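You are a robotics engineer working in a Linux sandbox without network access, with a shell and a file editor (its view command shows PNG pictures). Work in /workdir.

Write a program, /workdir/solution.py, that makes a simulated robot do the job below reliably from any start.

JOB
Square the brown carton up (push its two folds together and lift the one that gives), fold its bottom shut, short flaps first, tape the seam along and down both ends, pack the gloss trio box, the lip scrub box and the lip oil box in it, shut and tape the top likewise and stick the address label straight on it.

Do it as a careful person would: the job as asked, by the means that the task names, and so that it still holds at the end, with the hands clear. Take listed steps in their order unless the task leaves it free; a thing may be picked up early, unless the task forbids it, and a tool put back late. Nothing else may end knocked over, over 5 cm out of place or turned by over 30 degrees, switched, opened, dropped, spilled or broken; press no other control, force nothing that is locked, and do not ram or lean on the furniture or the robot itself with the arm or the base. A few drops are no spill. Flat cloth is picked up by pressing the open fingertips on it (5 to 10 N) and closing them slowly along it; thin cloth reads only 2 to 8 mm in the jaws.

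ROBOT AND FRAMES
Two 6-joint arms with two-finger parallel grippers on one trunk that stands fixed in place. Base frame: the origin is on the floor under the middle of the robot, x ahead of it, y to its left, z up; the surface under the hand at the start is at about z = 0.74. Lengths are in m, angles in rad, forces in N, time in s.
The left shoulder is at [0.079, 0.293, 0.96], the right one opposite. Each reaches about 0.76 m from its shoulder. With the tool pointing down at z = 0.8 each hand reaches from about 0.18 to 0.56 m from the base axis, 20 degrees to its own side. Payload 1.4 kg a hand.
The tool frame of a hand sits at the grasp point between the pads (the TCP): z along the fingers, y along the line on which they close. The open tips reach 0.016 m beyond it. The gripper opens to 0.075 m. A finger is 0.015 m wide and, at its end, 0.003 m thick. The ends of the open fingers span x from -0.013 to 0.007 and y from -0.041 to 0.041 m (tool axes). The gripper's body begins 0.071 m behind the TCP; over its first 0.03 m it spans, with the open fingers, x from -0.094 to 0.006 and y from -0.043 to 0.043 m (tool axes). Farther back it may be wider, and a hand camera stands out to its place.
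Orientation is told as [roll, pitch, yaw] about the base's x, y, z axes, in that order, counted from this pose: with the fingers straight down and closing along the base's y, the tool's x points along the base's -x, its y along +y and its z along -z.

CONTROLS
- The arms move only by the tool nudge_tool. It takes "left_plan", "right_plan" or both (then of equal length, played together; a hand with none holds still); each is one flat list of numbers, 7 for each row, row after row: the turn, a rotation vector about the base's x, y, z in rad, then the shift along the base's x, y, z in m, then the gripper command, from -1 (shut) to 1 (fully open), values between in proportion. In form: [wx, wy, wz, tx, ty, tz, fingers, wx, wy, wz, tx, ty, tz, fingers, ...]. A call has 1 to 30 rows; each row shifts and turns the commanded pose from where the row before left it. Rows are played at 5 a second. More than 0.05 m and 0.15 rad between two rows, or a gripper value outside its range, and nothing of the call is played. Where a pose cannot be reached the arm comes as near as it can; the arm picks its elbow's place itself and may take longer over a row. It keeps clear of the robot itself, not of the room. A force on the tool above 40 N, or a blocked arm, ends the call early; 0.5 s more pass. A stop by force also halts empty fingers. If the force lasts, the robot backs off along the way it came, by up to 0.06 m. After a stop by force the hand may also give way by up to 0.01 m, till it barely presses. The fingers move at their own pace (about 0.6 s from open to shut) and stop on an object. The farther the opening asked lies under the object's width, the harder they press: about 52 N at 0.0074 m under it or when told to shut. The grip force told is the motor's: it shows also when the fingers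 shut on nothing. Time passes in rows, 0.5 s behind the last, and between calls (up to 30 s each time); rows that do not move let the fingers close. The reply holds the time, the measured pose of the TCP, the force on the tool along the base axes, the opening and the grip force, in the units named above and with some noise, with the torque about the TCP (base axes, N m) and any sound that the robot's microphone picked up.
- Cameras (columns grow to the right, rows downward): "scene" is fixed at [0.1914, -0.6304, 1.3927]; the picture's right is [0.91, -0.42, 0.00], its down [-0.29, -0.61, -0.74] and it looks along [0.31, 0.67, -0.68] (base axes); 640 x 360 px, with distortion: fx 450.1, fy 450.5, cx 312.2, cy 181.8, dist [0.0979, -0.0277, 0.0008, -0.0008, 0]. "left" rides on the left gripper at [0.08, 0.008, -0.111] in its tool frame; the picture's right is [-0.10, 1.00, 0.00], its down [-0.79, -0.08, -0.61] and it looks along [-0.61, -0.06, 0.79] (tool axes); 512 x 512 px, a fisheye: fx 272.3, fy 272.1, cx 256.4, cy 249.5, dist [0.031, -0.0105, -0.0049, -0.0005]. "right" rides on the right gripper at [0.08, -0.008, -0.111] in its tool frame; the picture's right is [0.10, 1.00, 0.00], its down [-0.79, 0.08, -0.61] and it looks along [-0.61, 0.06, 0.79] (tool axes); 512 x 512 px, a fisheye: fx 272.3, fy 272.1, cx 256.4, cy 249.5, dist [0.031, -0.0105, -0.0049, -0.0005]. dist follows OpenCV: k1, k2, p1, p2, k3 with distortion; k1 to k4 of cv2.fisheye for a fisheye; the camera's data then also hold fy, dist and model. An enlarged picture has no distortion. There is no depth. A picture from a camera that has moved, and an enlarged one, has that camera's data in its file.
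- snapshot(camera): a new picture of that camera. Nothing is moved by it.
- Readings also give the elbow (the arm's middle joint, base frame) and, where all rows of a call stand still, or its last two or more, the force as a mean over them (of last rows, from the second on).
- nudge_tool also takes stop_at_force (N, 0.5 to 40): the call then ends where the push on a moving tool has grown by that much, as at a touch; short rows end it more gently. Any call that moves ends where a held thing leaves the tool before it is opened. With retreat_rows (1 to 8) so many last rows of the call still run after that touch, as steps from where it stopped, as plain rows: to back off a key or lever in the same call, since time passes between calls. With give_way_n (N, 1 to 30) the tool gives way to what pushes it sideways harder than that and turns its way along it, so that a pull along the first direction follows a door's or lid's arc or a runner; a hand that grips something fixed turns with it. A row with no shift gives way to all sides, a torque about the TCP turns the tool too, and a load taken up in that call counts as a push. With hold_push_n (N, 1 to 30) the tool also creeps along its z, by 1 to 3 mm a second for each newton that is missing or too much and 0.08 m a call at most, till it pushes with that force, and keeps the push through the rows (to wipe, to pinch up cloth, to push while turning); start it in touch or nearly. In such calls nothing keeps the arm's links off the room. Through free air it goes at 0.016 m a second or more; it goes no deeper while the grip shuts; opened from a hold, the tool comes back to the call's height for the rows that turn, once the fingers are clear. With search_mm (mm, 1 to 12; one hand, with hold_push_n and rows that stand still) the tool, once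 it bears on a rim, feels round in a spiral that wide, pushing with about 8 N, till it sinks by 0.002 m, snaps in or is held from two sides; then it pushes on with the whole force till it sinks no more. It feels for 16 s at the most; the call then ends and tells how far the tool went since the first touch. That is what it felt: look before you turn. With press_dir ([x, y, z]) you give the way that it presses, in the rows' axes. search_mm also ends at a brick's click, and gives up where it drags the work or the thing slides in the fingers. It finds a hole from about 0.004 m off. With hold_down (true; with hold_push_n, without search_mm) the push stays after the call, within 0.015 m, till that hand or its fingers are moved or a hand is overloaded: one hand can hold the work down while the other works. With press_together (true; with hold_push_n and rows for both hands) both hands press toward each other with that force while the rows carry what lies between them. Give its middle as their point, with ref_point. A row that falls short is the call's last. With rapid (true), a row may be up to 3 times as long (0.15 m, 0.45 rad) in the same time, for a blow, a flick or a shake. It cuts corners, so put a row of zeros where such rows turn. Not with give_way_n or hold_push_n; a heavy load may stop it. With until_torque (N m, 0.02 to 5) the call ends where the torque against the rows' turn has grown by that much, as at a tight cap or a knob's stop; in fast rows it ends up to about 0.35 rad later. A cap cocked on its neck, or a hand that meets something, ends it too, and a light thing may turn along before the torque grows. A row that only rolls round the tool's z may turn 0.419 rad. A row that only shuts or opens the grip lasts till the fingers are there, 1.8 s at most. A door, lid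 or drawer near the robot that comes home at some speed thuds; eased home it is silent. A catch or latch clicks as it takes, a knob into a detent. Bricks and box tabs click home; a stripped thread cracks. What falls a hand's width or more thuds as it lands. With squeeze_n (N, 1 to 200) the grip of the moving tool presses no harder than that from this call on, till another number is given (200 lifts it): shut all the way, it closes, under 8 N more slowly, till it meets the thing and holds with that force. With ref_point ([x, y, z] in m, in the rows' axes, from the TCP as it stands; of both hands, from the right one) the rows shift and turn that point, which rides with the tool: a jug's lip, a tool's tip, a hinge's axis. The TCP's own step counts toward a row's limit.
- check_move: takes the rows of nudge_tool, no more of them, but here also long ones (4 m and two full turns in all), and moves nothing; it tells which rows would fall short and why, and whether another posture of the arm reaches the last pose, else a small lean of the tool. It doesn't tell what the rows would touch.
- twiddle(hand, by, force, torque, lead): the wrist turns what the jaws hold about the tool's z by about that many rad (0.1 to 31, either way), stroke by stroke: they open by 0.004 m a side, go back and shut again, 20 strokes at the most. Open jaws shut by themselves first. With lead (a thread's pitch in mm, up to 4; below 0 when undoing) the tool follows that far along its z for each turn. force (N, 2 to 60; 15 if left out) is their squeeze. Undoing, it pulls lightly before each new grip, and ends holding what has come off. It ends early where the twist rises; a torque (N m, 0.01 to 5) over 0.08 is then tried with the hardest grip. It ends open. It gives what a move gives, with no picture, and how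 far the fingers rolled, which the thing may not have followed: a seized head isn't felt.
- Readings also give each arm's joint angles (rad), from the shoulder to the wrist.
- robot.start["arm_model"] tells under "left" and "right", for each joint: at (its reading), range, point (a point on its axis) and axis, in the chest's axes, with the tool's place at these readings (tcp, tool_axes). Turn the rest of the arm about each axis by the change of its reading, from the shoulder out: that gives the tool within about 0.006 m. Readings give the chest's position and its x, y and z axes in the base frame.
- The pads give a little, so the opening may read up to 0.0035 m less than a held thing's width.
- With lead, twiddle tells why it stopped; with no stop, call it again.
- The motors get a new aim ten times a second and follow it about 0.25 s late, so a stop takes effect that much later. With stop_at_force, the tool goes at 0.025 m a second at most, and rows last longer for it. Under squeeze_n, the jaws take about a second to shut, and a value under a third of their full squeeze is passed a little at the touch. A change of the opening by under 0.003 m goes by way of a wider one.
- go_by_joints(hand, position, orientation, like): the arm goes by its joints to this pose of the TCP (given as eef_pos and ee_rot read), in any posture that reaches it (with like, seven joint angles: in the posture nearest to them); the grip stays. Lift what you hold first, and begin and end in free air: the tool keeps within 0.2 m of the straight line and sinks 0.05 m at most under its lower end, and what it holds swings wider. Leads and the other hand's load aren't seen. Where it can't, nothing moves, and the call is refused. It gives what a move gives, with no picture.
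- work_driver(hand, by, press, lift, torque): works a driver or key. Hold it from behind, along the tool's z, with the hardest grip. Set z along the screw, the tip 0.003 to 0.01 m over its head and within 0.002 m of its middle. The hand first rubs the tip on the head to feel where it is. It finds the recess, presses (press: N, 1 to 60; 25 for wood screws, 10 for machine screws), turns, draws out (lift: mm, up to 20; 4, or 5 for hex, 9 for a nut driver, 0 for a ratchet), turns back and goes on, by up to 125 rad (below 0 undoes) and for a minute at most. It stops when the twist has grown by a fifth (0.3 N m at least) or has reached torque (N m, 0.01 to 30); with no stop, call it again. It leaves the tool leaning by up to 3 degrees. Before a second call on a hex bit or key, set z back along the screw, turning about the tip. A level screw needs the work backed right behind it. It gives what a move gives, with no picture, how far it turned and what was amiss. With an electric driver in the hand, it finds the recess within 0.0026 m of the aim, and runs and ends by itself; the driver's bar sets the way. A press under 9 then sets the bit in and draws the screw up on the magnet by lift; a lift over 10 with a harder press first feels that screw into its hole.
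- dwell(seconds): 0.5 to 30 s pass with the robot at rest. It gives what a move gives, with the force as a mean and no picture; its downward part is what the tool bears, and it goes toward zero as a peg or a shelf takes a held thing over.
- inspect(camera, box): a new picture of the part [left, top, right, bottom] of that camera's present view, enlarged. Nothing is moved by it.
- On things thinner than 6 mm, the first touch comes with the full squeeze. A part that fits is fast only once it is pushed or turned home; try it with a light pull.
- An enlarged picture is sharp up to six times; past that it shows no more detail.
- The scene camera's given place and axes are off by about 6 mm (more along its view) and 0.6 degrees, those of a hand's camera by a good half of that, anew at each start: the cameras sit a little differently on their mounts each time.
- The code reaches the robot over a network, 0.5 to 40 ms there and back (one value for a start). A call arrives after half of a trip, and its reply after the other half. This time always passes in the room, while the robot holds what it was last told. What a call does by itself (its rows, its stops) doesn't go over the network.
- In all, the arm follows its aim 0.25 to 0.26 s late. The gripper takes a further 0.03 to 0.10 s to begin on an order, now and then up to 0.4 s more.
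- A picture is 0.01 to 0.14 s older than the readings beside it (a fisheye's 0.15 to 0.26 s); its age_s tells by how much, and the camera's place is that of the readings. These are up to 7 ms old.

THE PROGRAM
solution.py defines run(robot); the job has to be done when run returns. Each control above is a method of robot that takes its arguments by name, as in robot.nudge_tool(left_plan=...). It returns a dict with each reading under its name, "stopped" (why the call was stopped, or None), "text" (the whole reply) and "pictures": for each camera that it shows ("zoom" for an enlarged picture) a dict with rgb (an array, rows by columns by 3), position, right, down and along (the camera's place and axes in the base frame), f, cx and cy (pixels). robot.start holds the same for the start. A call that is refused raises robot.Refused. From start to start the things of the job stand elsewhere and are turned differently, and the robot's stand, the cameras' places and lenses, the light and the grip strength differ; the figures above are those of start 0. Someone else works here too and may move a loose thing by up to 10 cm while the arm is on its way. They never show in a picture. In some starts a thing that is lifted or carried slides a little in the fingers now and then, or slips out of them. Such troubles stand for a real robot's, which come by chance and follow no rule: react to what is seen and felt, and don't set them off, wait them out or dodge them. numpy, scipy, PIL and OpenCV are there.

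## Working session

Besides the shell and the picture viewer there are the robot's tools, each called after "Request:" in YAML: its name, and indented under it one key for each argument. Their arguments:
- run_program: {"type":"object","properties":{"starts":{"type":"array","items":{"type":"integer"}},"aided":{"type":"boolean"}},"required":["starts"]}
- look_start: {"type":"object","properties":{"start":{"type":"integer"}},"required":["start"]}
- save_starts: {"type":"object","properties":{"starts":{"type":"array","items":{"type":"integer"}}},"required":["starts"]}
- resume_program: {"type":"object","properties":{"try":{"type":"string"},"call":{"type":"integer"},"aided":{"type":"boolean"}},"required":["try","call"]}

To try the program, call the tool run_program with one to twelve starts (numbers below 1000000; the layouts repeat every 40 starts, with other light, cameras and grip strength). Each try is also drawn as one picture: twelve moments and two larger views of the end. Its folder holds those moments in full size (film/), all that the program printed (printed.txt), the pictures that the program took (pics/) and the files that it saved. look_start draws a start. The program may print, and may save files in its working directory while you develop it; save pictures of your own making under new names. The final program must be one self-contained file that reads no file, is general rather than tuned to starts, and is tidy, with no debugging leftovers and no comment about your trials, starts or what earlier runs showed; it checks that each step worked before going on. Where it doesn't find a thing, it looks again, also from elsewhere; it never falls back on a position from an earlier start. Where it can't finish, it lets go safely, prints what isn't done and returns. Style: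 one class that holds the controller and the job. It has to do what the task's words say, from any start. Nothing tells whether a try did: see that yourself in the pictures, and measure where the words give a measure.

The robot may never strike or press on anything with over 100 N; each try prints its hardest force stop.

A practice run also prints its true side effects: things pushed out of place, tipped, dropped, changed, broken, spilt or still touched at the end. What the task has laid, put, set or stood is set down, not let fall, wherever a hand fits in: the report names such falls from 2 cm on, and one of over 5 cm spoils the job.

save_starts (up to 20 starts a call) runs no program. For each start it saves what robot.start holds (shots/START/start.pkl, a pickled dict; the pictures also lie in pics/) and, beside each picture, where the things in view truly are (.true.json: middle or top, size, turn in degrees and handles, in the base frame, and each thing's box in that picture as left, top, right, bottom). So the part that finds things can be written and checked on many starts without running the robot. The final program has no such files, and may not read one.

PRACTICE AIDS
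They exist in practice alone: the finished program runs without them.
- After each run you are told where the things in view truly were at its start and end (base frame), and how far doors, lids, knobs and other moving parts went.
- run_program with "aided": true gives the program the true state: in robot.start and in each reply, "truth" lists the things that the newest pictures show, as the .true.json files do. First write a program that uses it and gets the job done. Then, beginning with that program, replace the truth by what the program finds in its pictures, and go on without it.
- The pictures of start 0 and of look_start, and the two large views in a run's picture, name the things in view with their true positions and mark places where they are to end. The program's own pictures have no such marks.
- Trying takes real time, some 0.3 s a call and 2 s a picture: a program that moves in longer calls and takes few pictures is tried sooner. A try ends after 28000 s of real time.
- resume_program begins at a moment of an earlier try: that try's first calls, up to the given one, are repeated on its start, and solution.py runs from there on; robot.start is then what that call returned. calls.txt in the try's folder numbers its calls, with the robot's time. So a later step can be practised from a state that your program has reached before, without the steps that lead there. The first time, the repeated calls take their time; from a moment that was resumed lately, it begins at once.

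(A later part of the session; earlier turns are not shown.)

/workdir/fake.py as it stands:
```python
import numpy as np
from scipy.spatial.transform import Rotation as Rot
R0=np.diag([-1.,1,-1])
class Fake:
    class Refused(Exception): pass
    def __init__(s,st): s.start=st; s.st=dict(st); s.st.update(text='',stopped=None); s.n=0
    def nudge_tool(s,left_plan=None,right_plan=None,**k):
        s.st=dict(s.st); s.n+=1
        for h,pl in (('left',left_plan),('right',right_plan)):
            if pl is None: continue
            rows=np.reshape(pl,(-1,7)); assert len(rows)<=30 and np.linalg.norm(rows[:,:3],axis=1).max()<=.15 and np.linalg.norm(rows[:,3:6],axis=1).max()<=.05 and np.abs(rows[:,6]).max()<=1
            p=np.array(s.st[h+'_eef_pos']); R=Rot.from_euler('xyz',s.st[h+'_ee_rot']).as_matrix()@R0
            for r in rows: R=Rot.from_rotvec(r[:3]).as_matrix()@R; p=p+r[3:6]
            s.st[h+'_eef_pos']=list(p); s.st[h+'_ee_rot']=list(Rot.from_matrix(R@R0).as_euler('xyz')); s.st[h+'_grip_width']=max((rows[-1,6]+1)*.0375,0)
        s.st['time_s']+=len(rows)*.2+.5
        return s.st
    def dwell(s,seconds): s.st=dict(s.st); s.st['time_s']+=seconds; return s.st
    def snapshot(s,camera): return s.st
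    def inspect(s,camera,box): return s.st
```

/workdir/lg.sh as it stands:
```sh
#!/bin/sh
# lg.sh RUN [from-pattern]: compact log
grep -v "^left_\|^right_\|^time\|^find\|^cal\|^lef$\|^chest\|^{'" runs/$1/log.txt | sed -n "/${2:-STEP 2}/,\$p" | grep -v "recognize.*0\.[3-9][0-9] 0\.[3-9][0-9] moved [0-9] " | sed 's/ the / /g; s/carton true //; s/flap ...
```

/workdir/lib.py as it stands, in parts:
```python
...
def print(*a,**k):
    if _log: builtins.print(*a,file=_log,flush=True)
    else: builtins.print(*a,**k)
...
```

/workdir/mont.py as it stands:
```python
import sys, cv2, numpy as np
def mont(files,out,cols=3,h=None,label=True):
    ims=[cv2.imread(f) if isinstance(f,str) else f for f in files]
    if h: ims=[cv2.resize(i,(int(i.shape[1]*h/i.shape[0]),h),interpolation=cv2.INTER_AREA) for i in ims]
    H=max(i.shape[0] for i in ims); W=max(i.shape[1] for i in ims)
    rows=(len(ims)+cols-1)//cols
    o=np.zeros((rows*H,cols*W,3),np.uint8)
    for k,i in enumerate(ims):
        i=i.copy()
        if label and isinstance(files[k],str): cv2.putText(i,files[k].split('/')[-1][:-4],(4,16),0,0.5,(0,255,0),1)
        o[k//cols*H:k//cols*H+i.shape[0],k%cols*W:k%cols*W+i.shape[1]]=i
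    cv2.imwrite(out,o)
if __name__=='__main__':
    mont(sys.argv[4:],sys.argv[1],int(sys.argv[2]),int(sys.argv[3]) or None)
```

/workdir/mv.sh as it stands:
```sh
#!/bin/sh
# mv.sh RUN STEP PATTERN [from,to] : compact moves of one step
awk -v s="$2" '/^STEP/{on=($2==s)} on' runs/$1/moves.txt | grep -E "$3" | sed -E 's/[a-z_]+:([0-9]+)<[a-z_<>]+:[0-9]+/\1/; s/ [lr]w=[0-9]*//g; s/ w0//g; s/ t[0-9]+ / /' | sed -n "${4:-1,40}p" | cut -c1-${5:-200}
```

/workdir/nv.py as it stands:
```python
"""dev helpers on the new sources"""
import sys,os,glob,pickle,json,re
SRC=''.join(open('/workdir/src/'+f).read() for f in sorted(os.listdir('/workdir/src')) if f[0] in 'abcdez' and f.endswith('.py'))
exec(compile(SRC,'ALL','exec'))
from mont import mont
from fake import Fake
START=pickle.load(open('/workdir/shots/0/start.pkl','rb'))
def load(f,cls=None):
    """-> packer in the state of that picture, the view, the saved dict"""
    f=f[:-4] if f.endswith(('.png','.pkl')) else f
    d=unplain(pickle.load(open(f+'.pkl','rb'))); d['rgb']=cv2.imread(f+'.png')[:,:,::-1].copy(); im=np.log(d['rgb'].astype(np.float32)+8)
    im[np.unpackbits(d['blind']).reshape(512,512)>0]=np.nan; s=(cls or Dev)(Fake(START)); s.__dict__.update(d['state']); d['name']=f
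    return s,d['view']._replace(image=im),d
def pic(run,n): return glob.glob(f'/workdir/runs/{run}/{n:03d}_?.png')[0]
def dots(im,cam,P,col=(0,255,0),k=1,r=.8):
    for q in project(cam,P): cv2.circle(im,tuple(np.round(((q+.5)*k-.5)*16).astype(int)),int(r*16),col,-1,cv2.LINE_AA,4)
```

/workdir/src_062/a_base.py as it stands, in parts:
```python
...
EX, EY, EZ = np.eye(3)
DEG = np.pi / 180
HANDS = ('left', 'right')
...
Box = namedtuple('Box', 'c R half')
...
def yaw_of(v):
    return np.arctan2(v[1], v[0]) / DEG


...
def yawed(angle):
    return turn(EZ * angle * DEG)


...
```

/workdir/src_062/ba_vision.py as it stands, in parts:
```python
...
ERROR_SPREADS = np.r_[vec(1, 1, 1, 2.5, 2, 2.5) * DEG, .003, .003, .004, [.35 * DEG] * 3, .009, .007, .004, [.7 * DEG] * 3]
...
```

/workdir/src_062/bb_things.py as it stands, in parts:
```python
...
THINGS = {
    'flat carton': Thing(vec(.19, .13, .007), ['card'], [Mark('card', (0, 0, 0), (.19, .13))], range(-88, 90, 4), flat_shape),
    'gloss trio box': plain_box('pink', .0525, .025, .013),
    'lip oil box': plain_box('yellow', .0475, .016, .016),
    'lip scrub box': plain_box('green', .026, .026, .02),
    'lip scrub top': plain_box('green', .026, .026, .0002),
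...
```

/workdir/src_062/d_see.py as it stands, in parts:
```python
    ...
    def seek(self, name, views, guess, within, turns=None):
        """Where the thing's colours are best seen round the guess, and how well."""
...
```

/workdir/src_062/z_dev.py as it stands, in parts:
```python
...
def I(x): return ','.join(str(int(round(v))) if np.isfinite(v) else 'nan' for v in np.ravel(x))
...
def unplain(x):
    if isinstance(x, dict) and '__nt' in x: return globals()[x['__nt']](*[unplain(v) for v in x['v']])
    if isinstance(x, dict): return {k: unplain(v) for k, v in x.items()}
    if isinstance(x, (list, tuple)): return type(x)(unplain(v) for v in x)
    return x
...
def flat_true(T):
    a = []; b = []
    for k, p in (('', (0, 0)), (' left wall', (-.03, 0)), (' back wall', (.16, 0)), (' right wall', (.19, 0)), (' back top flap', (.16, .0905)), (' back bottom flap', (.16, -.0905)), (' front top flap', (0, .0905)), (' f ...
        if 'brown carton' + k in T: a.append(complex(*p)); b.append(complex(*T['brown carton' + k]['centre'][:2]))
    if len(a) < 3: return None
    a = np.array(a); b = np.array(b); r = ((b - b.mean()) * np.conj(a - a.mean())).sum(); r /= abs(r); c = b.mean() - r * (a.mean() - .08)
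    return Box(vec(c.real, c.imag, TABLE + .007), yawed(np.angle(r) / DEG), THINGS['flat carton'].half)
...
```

View /workdir/v/m.png

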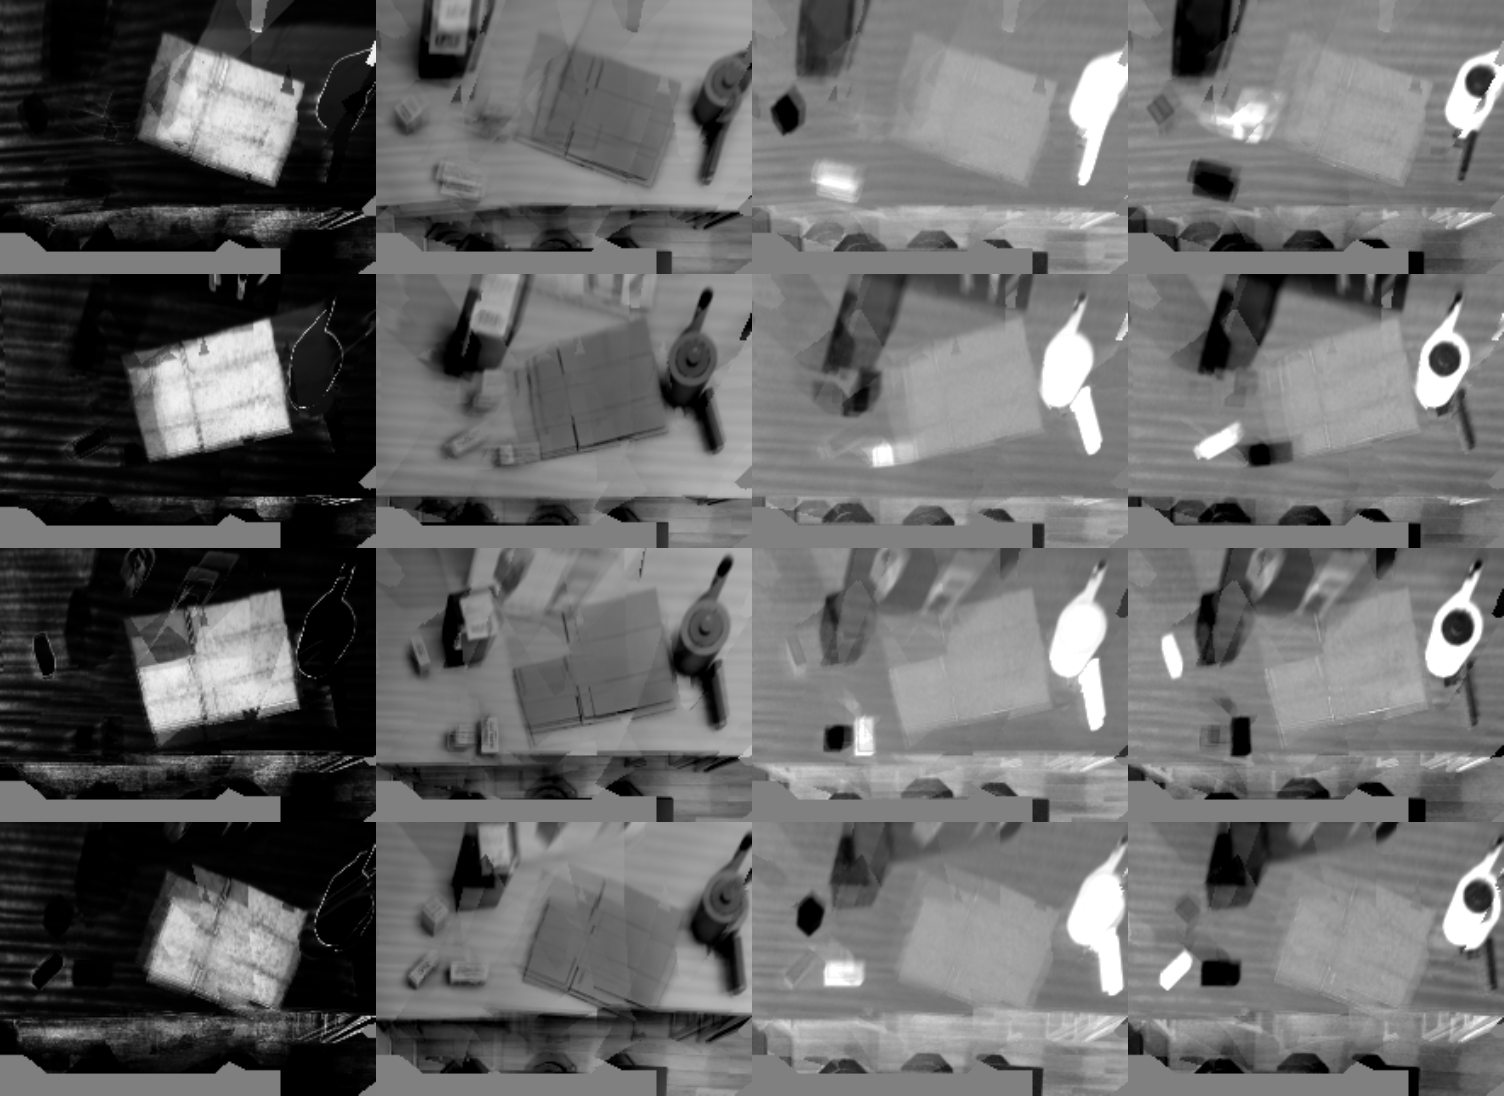

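```bash
cd /workdir && cat > t61.py <<'EOF'
from nv import *
for run in sys.argv[1:]:
    views=[load(pic(run,n))[1] for n in range(1,9)]
    s,_,d=load(pic(run,9)); name='flat carton'
    print(run,'table',I(s.table_top.c*1e3),I(yaw_of(s.table_top.R[:,0])),'true',I(flat_true(d['truth']).c*1e3))
    g=Box(s.table_top.c+EZ*.007,s.table_top.R@yawed(-90),THINGS[name].half)
    for turns in (None,range(-32,33,4)):
        b,sc=s.seek(name,views,g,.7,turns); print('  ',I(b.c*1e3),I(yaw_of(b.R[:,0])),round(sc,2))
EOF
python3 t61.py 062_start425 062_start428 062_start418 062_start417; grep -h "find flat" runs/06[012]*/log.txt | awk '{print $4}' | sort -n | tr '\n' ' '
```

```text
062_start425 table 666,-132,740 0 true 532,-239,747
   546,-334,747 -14 0.41
   535,-263,747 -106 0.4
062_start428 table 612,-159,740 0 true 503,-220,747
   580,-301,747 -170 0.5
   525,-252,747 -78 0.43
062_start418 table 639,-150,740 2 true 505,-235,747
   590,-319,747 -172 0.46
   492,-204,747 -76 0.38
062_start417 table 701,-159,740 2 true 506,-255,747
   505,-246,747 -108 0.34
   505,-246,747 -108 0.34
0.34 0.41 0.41 0.41 0.42 0.42 0.42 0.43 0.44 0.44 0.45 0.45 0.46 0.47 0.47 0.48 0.48 0.49 0.49 0.5 0.5 0.5 0.5 0.51 0.53 0.53 0.54 0.57 0.58 0.58 0.58 0.58 0.58 0.6 0.61 0.63 0.64 0.65 0.65 0.66 0.68 0.68 0.68 0.69 0.72 
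```

```bash
cd /workdir && cat > t62.py <<'EOF'
from nv import *
E={h:[] for h in HANDS}
for f in sorted(glob.glob('runs/05[5-9]*/step1.pkl')+glob.glob('runs/06*/step1.pkl')):
    st=unplain(pickle.load(open(f,'rb')))['state']
    for h in HANDS: E[h].append(st['error'][h])
k=np.r_[[1/DEG]*6,[1e3]*3,[1/DEG]*3,[1e3]*3,[1/DEG]*3]
np.set_printoptions(precision=1)
for h in HANDS:
    a=np.array(E[h])*k; print(h,len(a)); print(a.mean(0)); print(a.std(0))
print(ERROR_SPREADS*k)
EOF
python3 t62.py; for s in 421 423 418; do echo == $s; ./lg.sh 062_start$s "STEP 1" 140 | grep -v "^  #[0-9]* [0-9]\|^S[2-57]" | uniq | head -24; done
```

```text
left 77
[-0.1  0.7  0.2  0.1 -0.2 -0.1 -0.1 -0.3  2.7 -0.2 -0.  -0.  -0.7  0.8 -3.1 -0.2 -0.4 -0. ]
[0.4 0.3 0.4 2.1 1.7 2.2 1.7 2.1 3.8 0.2 0.2 0.1 4.7 2.1 2.8 0.3 0.4 0.2]
right 77
[ 0.   0.1  0.3  0.3  0.3 -0.   0.3  1.   0.4  0.1  0.1  0.1  0.7 -0.8 -2.7  0.  -0.3  0. ]
[0.3 0.4 0.4 2.2 1.3 1.7 2.  2.3 3.6 0.2 0.2 0.1 4.7 2.1 1.1 0.5 0.4 0.1]
[1.  1.  1.  2.5 2.  2.5 3.  3.  4.  0.3 0.3 0.3 9.  7.  4.  0.7 0.7 0.7]
== 421
S1 85 t166
  #33 recognize gloss trio box 0.47 0.56 moved 11 err 5,-4 -0.6 at 678,291 -81 locate:1214
  #37 recognize flat carton 0.72 0.27 moved 15 err 1,0 -0.3 at 419,-137 -91 locate:1214
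S6 269 t607
  #50 recognize tape gun 0.61 0.52 moved 11 err 1,2 -0.3 at 417,-518 39 locate:1214
  #58 seam ###################################################.#######
S8 408 t944
TROUBLE T gloss trio box is not in jaws ['<lambda>:2124', 'pack:2045', 'fetch:1463', 'shift_box:1444', 'pick:1375']
  #72 recognize gloss trio box 0.39 0.24 moved 70 err 21,-20 0.2 at 530,293 -79 locate:1214
  #73 recognize gloss trio box 0.61 0.21 moved 23 err 15,1 -1.0 at 525,314 -80 locate:1214
  #74 recognize gloss trio box 0.50 0.16 moved 22 err -2,1 -5.7 at 508,314 -85 pick:1362
TROUBLE T gloss trio box is not in jaws ['<lambda>:2124', 'pack:2045', 'fetch:1462', 'pick:1375']
  #77 recognize gloss trio box 0.53 0.24 moved 14 err 14,-8 0.4 at 518,305 -85 locate:1214
  #78 recognize gloss trio box 0.47 0.23 moved 24 err -9,-5 1.4 at 495,308 -84 pick:1362
TROUBLE T gloss trio box is not in jaws ['<lambda>:2124', 'pack:2045', 'fetch:1462', 'pick:1375']
  #81 recognize gloss trio box 0.54 0.21 moved 18 err 16,3 -3.7 at 507,314 -88 locate:1214
  #82 recognize gloss trio box 0.50 0.13 moved None err 16,3 -3.7 at 507,314 -88 pick:1362
  #83 recognize gloss trio box 0.51 0.27 moved 19 err 11,19 -1.4 at 502,330 -86 locate:1214
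  #84 recognize gloss trio box 0.50 0.34 moved 22 err 11,-2 0.1 at 503,309 -84 pick:1362
TROUBLE T gloss trio box is not in jaws ['<lambda>:2124', 'pack:2045', 'fetch:1462', 'pick:1375']
  #87 recognize gloss trio box 0.48 0.16 moved 14 err 15,4 -2.5 at 513,315 -87 locate:1214
  #88 recognize gloss trio box 0.51 0.15 moved 24 err 2,3 -13.5 at 499,313 -98 pick:1362
TROUBLE T gloss trio box is not in jaws ['<lambda>:2124', 'pack:2045', 'fetch:1462', 'pick:1375']
  #91 recognize gloss trio box 0.57 0.25 moved 8 err 12,-2 -1.3 at 504,309 -100 locate:1214
== 423
S1 84 t157
  #30 recognize lip scrub box 0.50 0.37 moved 12 err 5,0 -0.7 at 453,295 -66 locate:1214
  #32 recognize lip oil box 0.60 0.55 moved 10 err 3,-2 -0.5 at 400,93 -57 locate:1214
  #38 recognize flat carton 0.74 0.29 moved 24 err -1,1 -0.3 at 396,-235 -94 locate:1214
S6 272 t591
  #57 seam ###########################################################
S8 406 t890
  #70 packed 0,0,0 trio 6,-24,-33 -0 scrub -312,95,-33 25 oil -185,-79,-37 -30
S9 448 t996
  #75 packed -3,1,0 trio 6,-24,-33 -0 scrub -1,-34,0 1 oil -185,-74,-37 -30
S10 476 t1054
  #77 recognize lip oil box 0.45 0.57 moved 91 err 4,0 0.1 at 277,170 -30 locate:1214
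  #79 recognize lip oil box 0.52 0.58 moved 87 err 5,3 -0.1 at 278,172 -30 locate:1214
  #81 recognize lip oil box 0.36 0.63 moved 91 err 5,1 -0.0 at 278,170 -30 locate:1214
  #83 recognize lip oil box 0.32 0.66 moved 90 err 4,1 0.1 at 277,171 -30 locate:1214
  #85 recognize lip oil box 0.54 0.61 moved 88 err 4,1 -0.1 at 277,170 -30 locate:1214
TROUBLE T lip oil box does not come within reach ['<lambda>:2124', 'pack:2045', 'fetch:1464']
  #89 recognize lip oil box 0.23 0.05 moved None err 60,70 -0.4 at 333,239 -31 locate:1214
  #99 recognize lip oil box 0.42 0.62 moved 89 err 5,1 -0.0 at 278,170 -30 locate:1214
  #101 recognize lip oil box 0.41 0.62 moved 87 err 6,1 0.2 at 278,171 -30 locate:1214
  #103 recognize lip oil box 0.45 0.45 moved 90 err 1,3 0.1 at 274,172 -30 locate:1214
  #105 recognize lip oil box 0.41 0.67 moved 90 err 4,1 -0.1 at 277,170 -30 locate:1214
  #107 recognize lip oil box 0.43 0.61 moved 89 err 5,1 0.0 at 278,170 -30 locate:1214
TROUBLE T lip oil box does not come within reach ['<lambda>:2124', 'pack:2045', 'fetch:1464']
== 418
S1 166 t310
  #52 recognize lip scrub box 0.53 0.29 moved 10 err 0,-6 1.6 at 347,146 -92 pick:1362
  #57 recognize lip oil box 0.41 0.49 moved 18 err 10,4 -0.1 at 618,277 -162 locate:1214
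  #61 recognize flat carton 0.74 0.30 moved 18 err -1,0 -0.2 at 418,-156 -90 locate:1214
S6 355 t747
  #76 recognize tape gun 0.59 0.51 moved 25 err 0,3 1.1 at 434,-482 41 locate:1214
stopped 401 roll_on:2309<lay_tape:1941<tape:1989 stopped in row 5 (right hand): arm was blocked; commanded pose
stopped 402 roll_on:2309<lay_tape:1941<tape:1989 stopped in row 3 (right hand): arm was blocked; commanded pose
stopped 403 roll_on:2309<lay_tape:1942<tape:1989 stopped in row 5 (right hand): arm was blocked; commanded pose
stopped 404 roll_on:2309<lay_tape:1942<tape:1989 stopped in row 3 (right hand): arm was blocked; commanded pose
  #84 seam ...################################################.#######
  #85 recognize tape gun 0.46 0.47 moved 10 err 2,-1 -0.7 at 440,-488 39 locate:1214
TROUBLE T tape gun is held up ['tape:1989', 'lay_tape:1955', 'roll_on:2309', 'roll_on:1926']
stopped 558 roll_on:2309<lay_tape:1942<tape:1989 stopped in row 3 (right hand): arm was blocked; commanded pose
stopped 559 roll_on:2309<lay_tape:1942<tape:1989 stopped in row 2 (right hand): arm was blocked; commanded pose
TROUBLE T tape gun is held up ['tape:1989', 'lay_tape:1955', 'roll_on:2309', 'roll_on:1926']
  #96 seam ...################################################.#######
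  #99 recognize tape gun 0.62 0.53 moved 28 err 3,1 0.5 at 496,-511 7 locate:1214
S8 663 t1406
  #112 packed 0,0,0 trio 4,-17,-33 -2 scrub -260,-37,-33 -12 oil -267,237,-37 16
S9 705 t1508
  #113 recognize lip scrub box 0.62 0.31 moved 12 err -3,1 4.0 at 332,258 -6 locate:1214
  #114 recognize lip scrub box 0.57 0.46 moved 12 err 7,4 0.8 at 342,261 -9 pick:1362
  #117 packed -2,1,0 trio 4,-17,-33 -2 scrub 1,-33,0 -0 oil -267,243,-38 16
```

```bash
cd /workdir && f() { sed -E 's/ [a-z]{2,3}=[-0-9]+//g' | cut -c1-${1:-130}; }; ./mv.sh 062_start421 8 "^[0-9]+ t[0-9]+ (pick|slide|put|set_down)" 1,22 | f 110; echo; ./mv.sh 062_start423 10 "^[0-9]+ t[0-9]+ (pick|slide|put|set_down|meet)" 1,6 | f; echo; awk '/^STEP/{on=($2==6)} on' runs/062_start418/moves.txt | grep "roller aim" | cut -c13-110 | sed -n '3,16p'; python3 mont.py v/m.png 4 400 runs/062_start421/0{69,70,71,72}_?.png runs/062_start423/0{76,77}_?.png runs/062_start418/0{83,84}_?.png
```

```text
428 1415 l:682,297,777 lag5,-1,5 F-4,-1,7 off51/6 q0,70,47,27,90,0
429 1417 l:641,291,778 lag1,1,4 F9,1,0 off15/3 q-1,58,72,13,90,0
430 1417 l:594,287,778 lag2,0,4 F8,1,1 off16/3 q-1,48,90,4,90,0
431 1420 l:592,286,819 lag5,1,4 F-1,1,-3 off25/3 q-1,44,88,12,90,0
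435 1361 l:586,287,820 lag9,1,14 F-3,0,0 off7/2 w75 q8,76,24,82,105,-91
438 1370 l:596,289,798 lag3,1,6 F-5,-1,1 off14/1 w75 q8,78,25,77,105,-92
440 1372 l:597,291,758 lag1,-1,6 F-10,-2,0 off15/2 w75 q8,78,35,67,105,-92
441 1373 l:604,292,763 lag-5,-2,1 F-5,-1,3 off22/3 w24 q8,79,32,68,105,-92
460 1361 l:525,314,834 lag0,0,0 F7,0,0 off11/4 w74 q7,49,69,63,89,-93
463 1370 l:507,314,804 lag1,0,0 F6,0,0 off11/3 w74 q7,48,78,55,90,-88
464 1372 l:507,314,764 lag0,0,0 F-1,0,2 off19/2 w74 q7,52,81,48,90,-88
465 1373 l:508,314,763 lag-1,0,1 F-2,0,4 off19/2 w25 q7,52,81,48,90,-88
481 1361 l:518,307,834 lag0,-2,0 F-7,0,-1 off11/2 w75 q-4,50,68,63,90,80
484 1370 l:495,309,805 lag0,-1,-1 F8,0,0 off8/3 w75 q-4,47,80,53,91,79
485 1372 l:494,309,765 lag1,-1,-1 F0,0,2 off20/2 w75 q-4,51,83,47,91,79
486 1373 l:496,309,764 lag0,-1,0 F0,-1,5 off20/2 w24 q-4,51,83,46,91,79
502 1361 l:506,315,833 lag1,-1,1 F-7,-1,-1 off8/2 w75 q7,46,74,60,90,-85
508 1361 l:501,336,830 lag1,-6,4 F-6,0,0 off8/3 w75 q9,45,77,59,85,-87
511 1370 l:504,307,805 lag-1,1,-1 F-1,1,2 off19/2 w75 q5,47,80,54,86,-91
512 1372 l:502,307,765 lag0,2,-1 F0,0,2 off20/2 w75 q5,51,83,47,86,-91
513 1373 l:502,306,764 lag1,2,0 F0,1,5 off18/2 w25 q5,51,83,47,86,-91
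529 1361 l:513,315,834 lag-1,-1,0 F2,1,-2 off19/3 w74 q7,47,73,61,90,-86

481 983 l:268,167,824 lag0,-2,-1 F0,0,2 off9/2 q-22,-1,143,29,91,-80
482 1415 l:259,170,784 lag9,-4,4 F0,-1,2 off9/1 q-22,7,147,19,91,-80
483 1417 l:289,201,784 lag9,-1,4 F-3,0,0 off6/2 q-13,9,145,19,91,-80
484 1417 l:317,238,783 lag10,-5,5 F-4,0,0 off7/2 q-5,11,142,19,90,-81
485 1420 l:327,237,828 lag-1,-3,0 F-1,0,-4 off11/2 q-5,3,138,30,90,-81
492 983 l:270,162,824 lag1,0,-1 F-3,2,1 off3/1 q-23,0,142,29,91,-80

aim -138,-43,72 at -137,-42 side 0 | true gun c -148,3,155 handle -103,2,239 carton -3,-5,1 0,0,0
aim -126,-44,72 at -116,-48 side 0 | true gun c -138,1,151 handle -95,2,236 carton -3,-6,0 0,0,0
aim -116,-44,72 at -115,-47 side 2 | true gun c -134,1,151 handle -90,3,235 carton -3,-7,0 0,0,0
aim -115,-44,72 at -117,-47 side 3 | true gun c -132,2,151 handle -86,2,234 carton -3,-7,0 0,0,0
aim -117,-33,72 at -116,-32 side 2 | true gun c -128,3,167 handle -82,2,250 carton -3,-8,0 0,0,0
aim -117,-23,72 at -116,-19 side -2 | true gun c -128,6,180 handle -81,4,263 carton -3,-8,0 0,0,0
aim -117,-13,72 at -116,-13 side -2 | true gun c -129,6,186 handle -83,4,269 carton -3,-8,0 0,0,0
aim -117,-3,72 at -118,0 side -2 | true gun c -129,6,199 handle -83,5,282 carton -3,-8,0 0,0,0
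aim -117,10,72 at -113,10 side 4 | true gun c -126,3,212 handle -82,3,296 carton -3,-8,0 0,0,0
aim -113,20,72 at -109,13 side -3 | true gun c -120,10,215 handle -75,9,299 carton -3,-8,0 0,0,0
aim -100,18,72 at -94,18 side -4 | true gun c -107,10,216 handle -63,8,301 carton -3,-8,0 0,0,0
aim -96,12,72 at -86,14 side -1 | true gun c -97,6,215 handle -54,4,300 carton -3,-8,0 0,0,0
aim -88,12,74 at -85,11 side 2 | true gun c -97,6,215 handle -53,4,300 carton -3,-8,0 0,0,0
aim -74,12,75 at -81,12 side 1 | true gun c -97,7,215 handle -54,6,300 carton -2,-8,0 0,0,0
```

View /workdir/v/m.png

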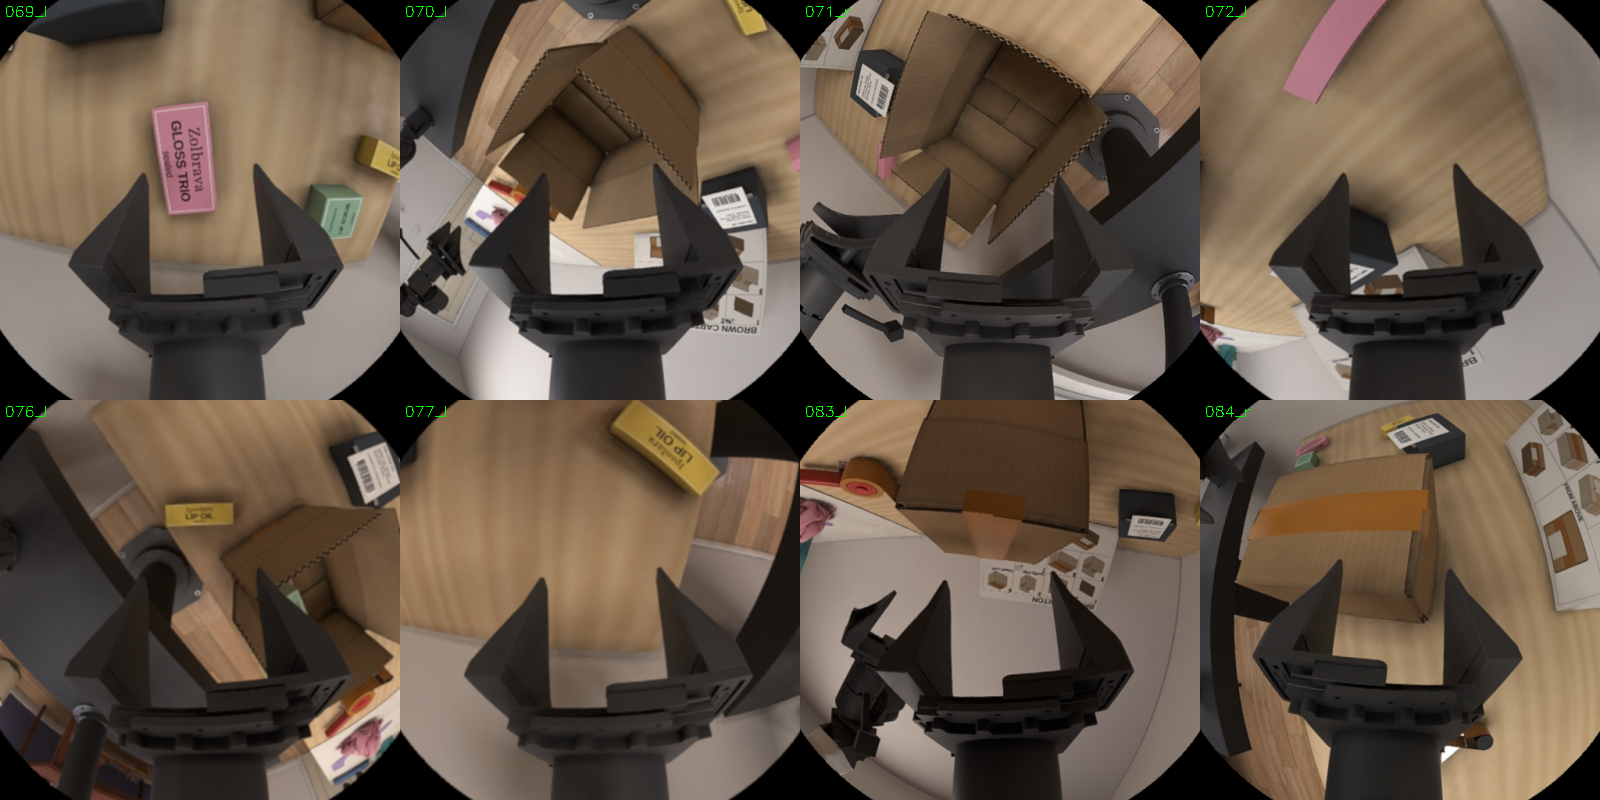

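```bash
cd /workdir && wc -l src/*.py && cat b.sh && cat t61.py
```

```text
   225 src/a_base.py
   241 src/ba_vision.py
   224 src/bb_things.py
   299 src/c_move.py
   349 src/d_see.py
   834 src/e_job.py
   170 src/z_dev.py
  2342 total
#!/bin/sh
# ./b.sh final | ./b.sh LAST [RUN STEP]
cd /workdir
cat src/a_base.py src/ba_vision.py src/bb_things.py src/c_move.py src/d_see.py src/e_job.py > solution.py
[ "$1" = final ] && exit
cat src/z_dev.py >> solution.py
echo "LAST = ${1:-99}" >> solution.py
if [ -n "$2" ]; then echo "RESUME = ('$2', $3)" >> solution.py; grep "^STEP $3 " runs/$2/log.txt; else echo "RESUME = None" >> solution.py; fi
python3 -m py_compile solution.py
from nv import *
for run in sys.argv[1:]:
    views=[load(pic(run,n))[1] for n in range(1,9)]
    s,_,d=load(pic(run,9)); name='flat carton'
    print(run,'table',I(s.table_top.c*1e3),I(yaw_of(s.table_top.R[:,0])),'true',I(flat_true(d['truth']).c*1e3))
    g=Box(s.table_top.c+EZ*.007,s.table_top.R@yawed(-90),THINGS[name].half)
    for turns in (None,range(-32,33,4)):
        b,sc=s.seek(name,views,g,.7,turns); print('  ',I(b.c*1e3),I(yaw_of(b.R[:,0])),round(sc,2))
```

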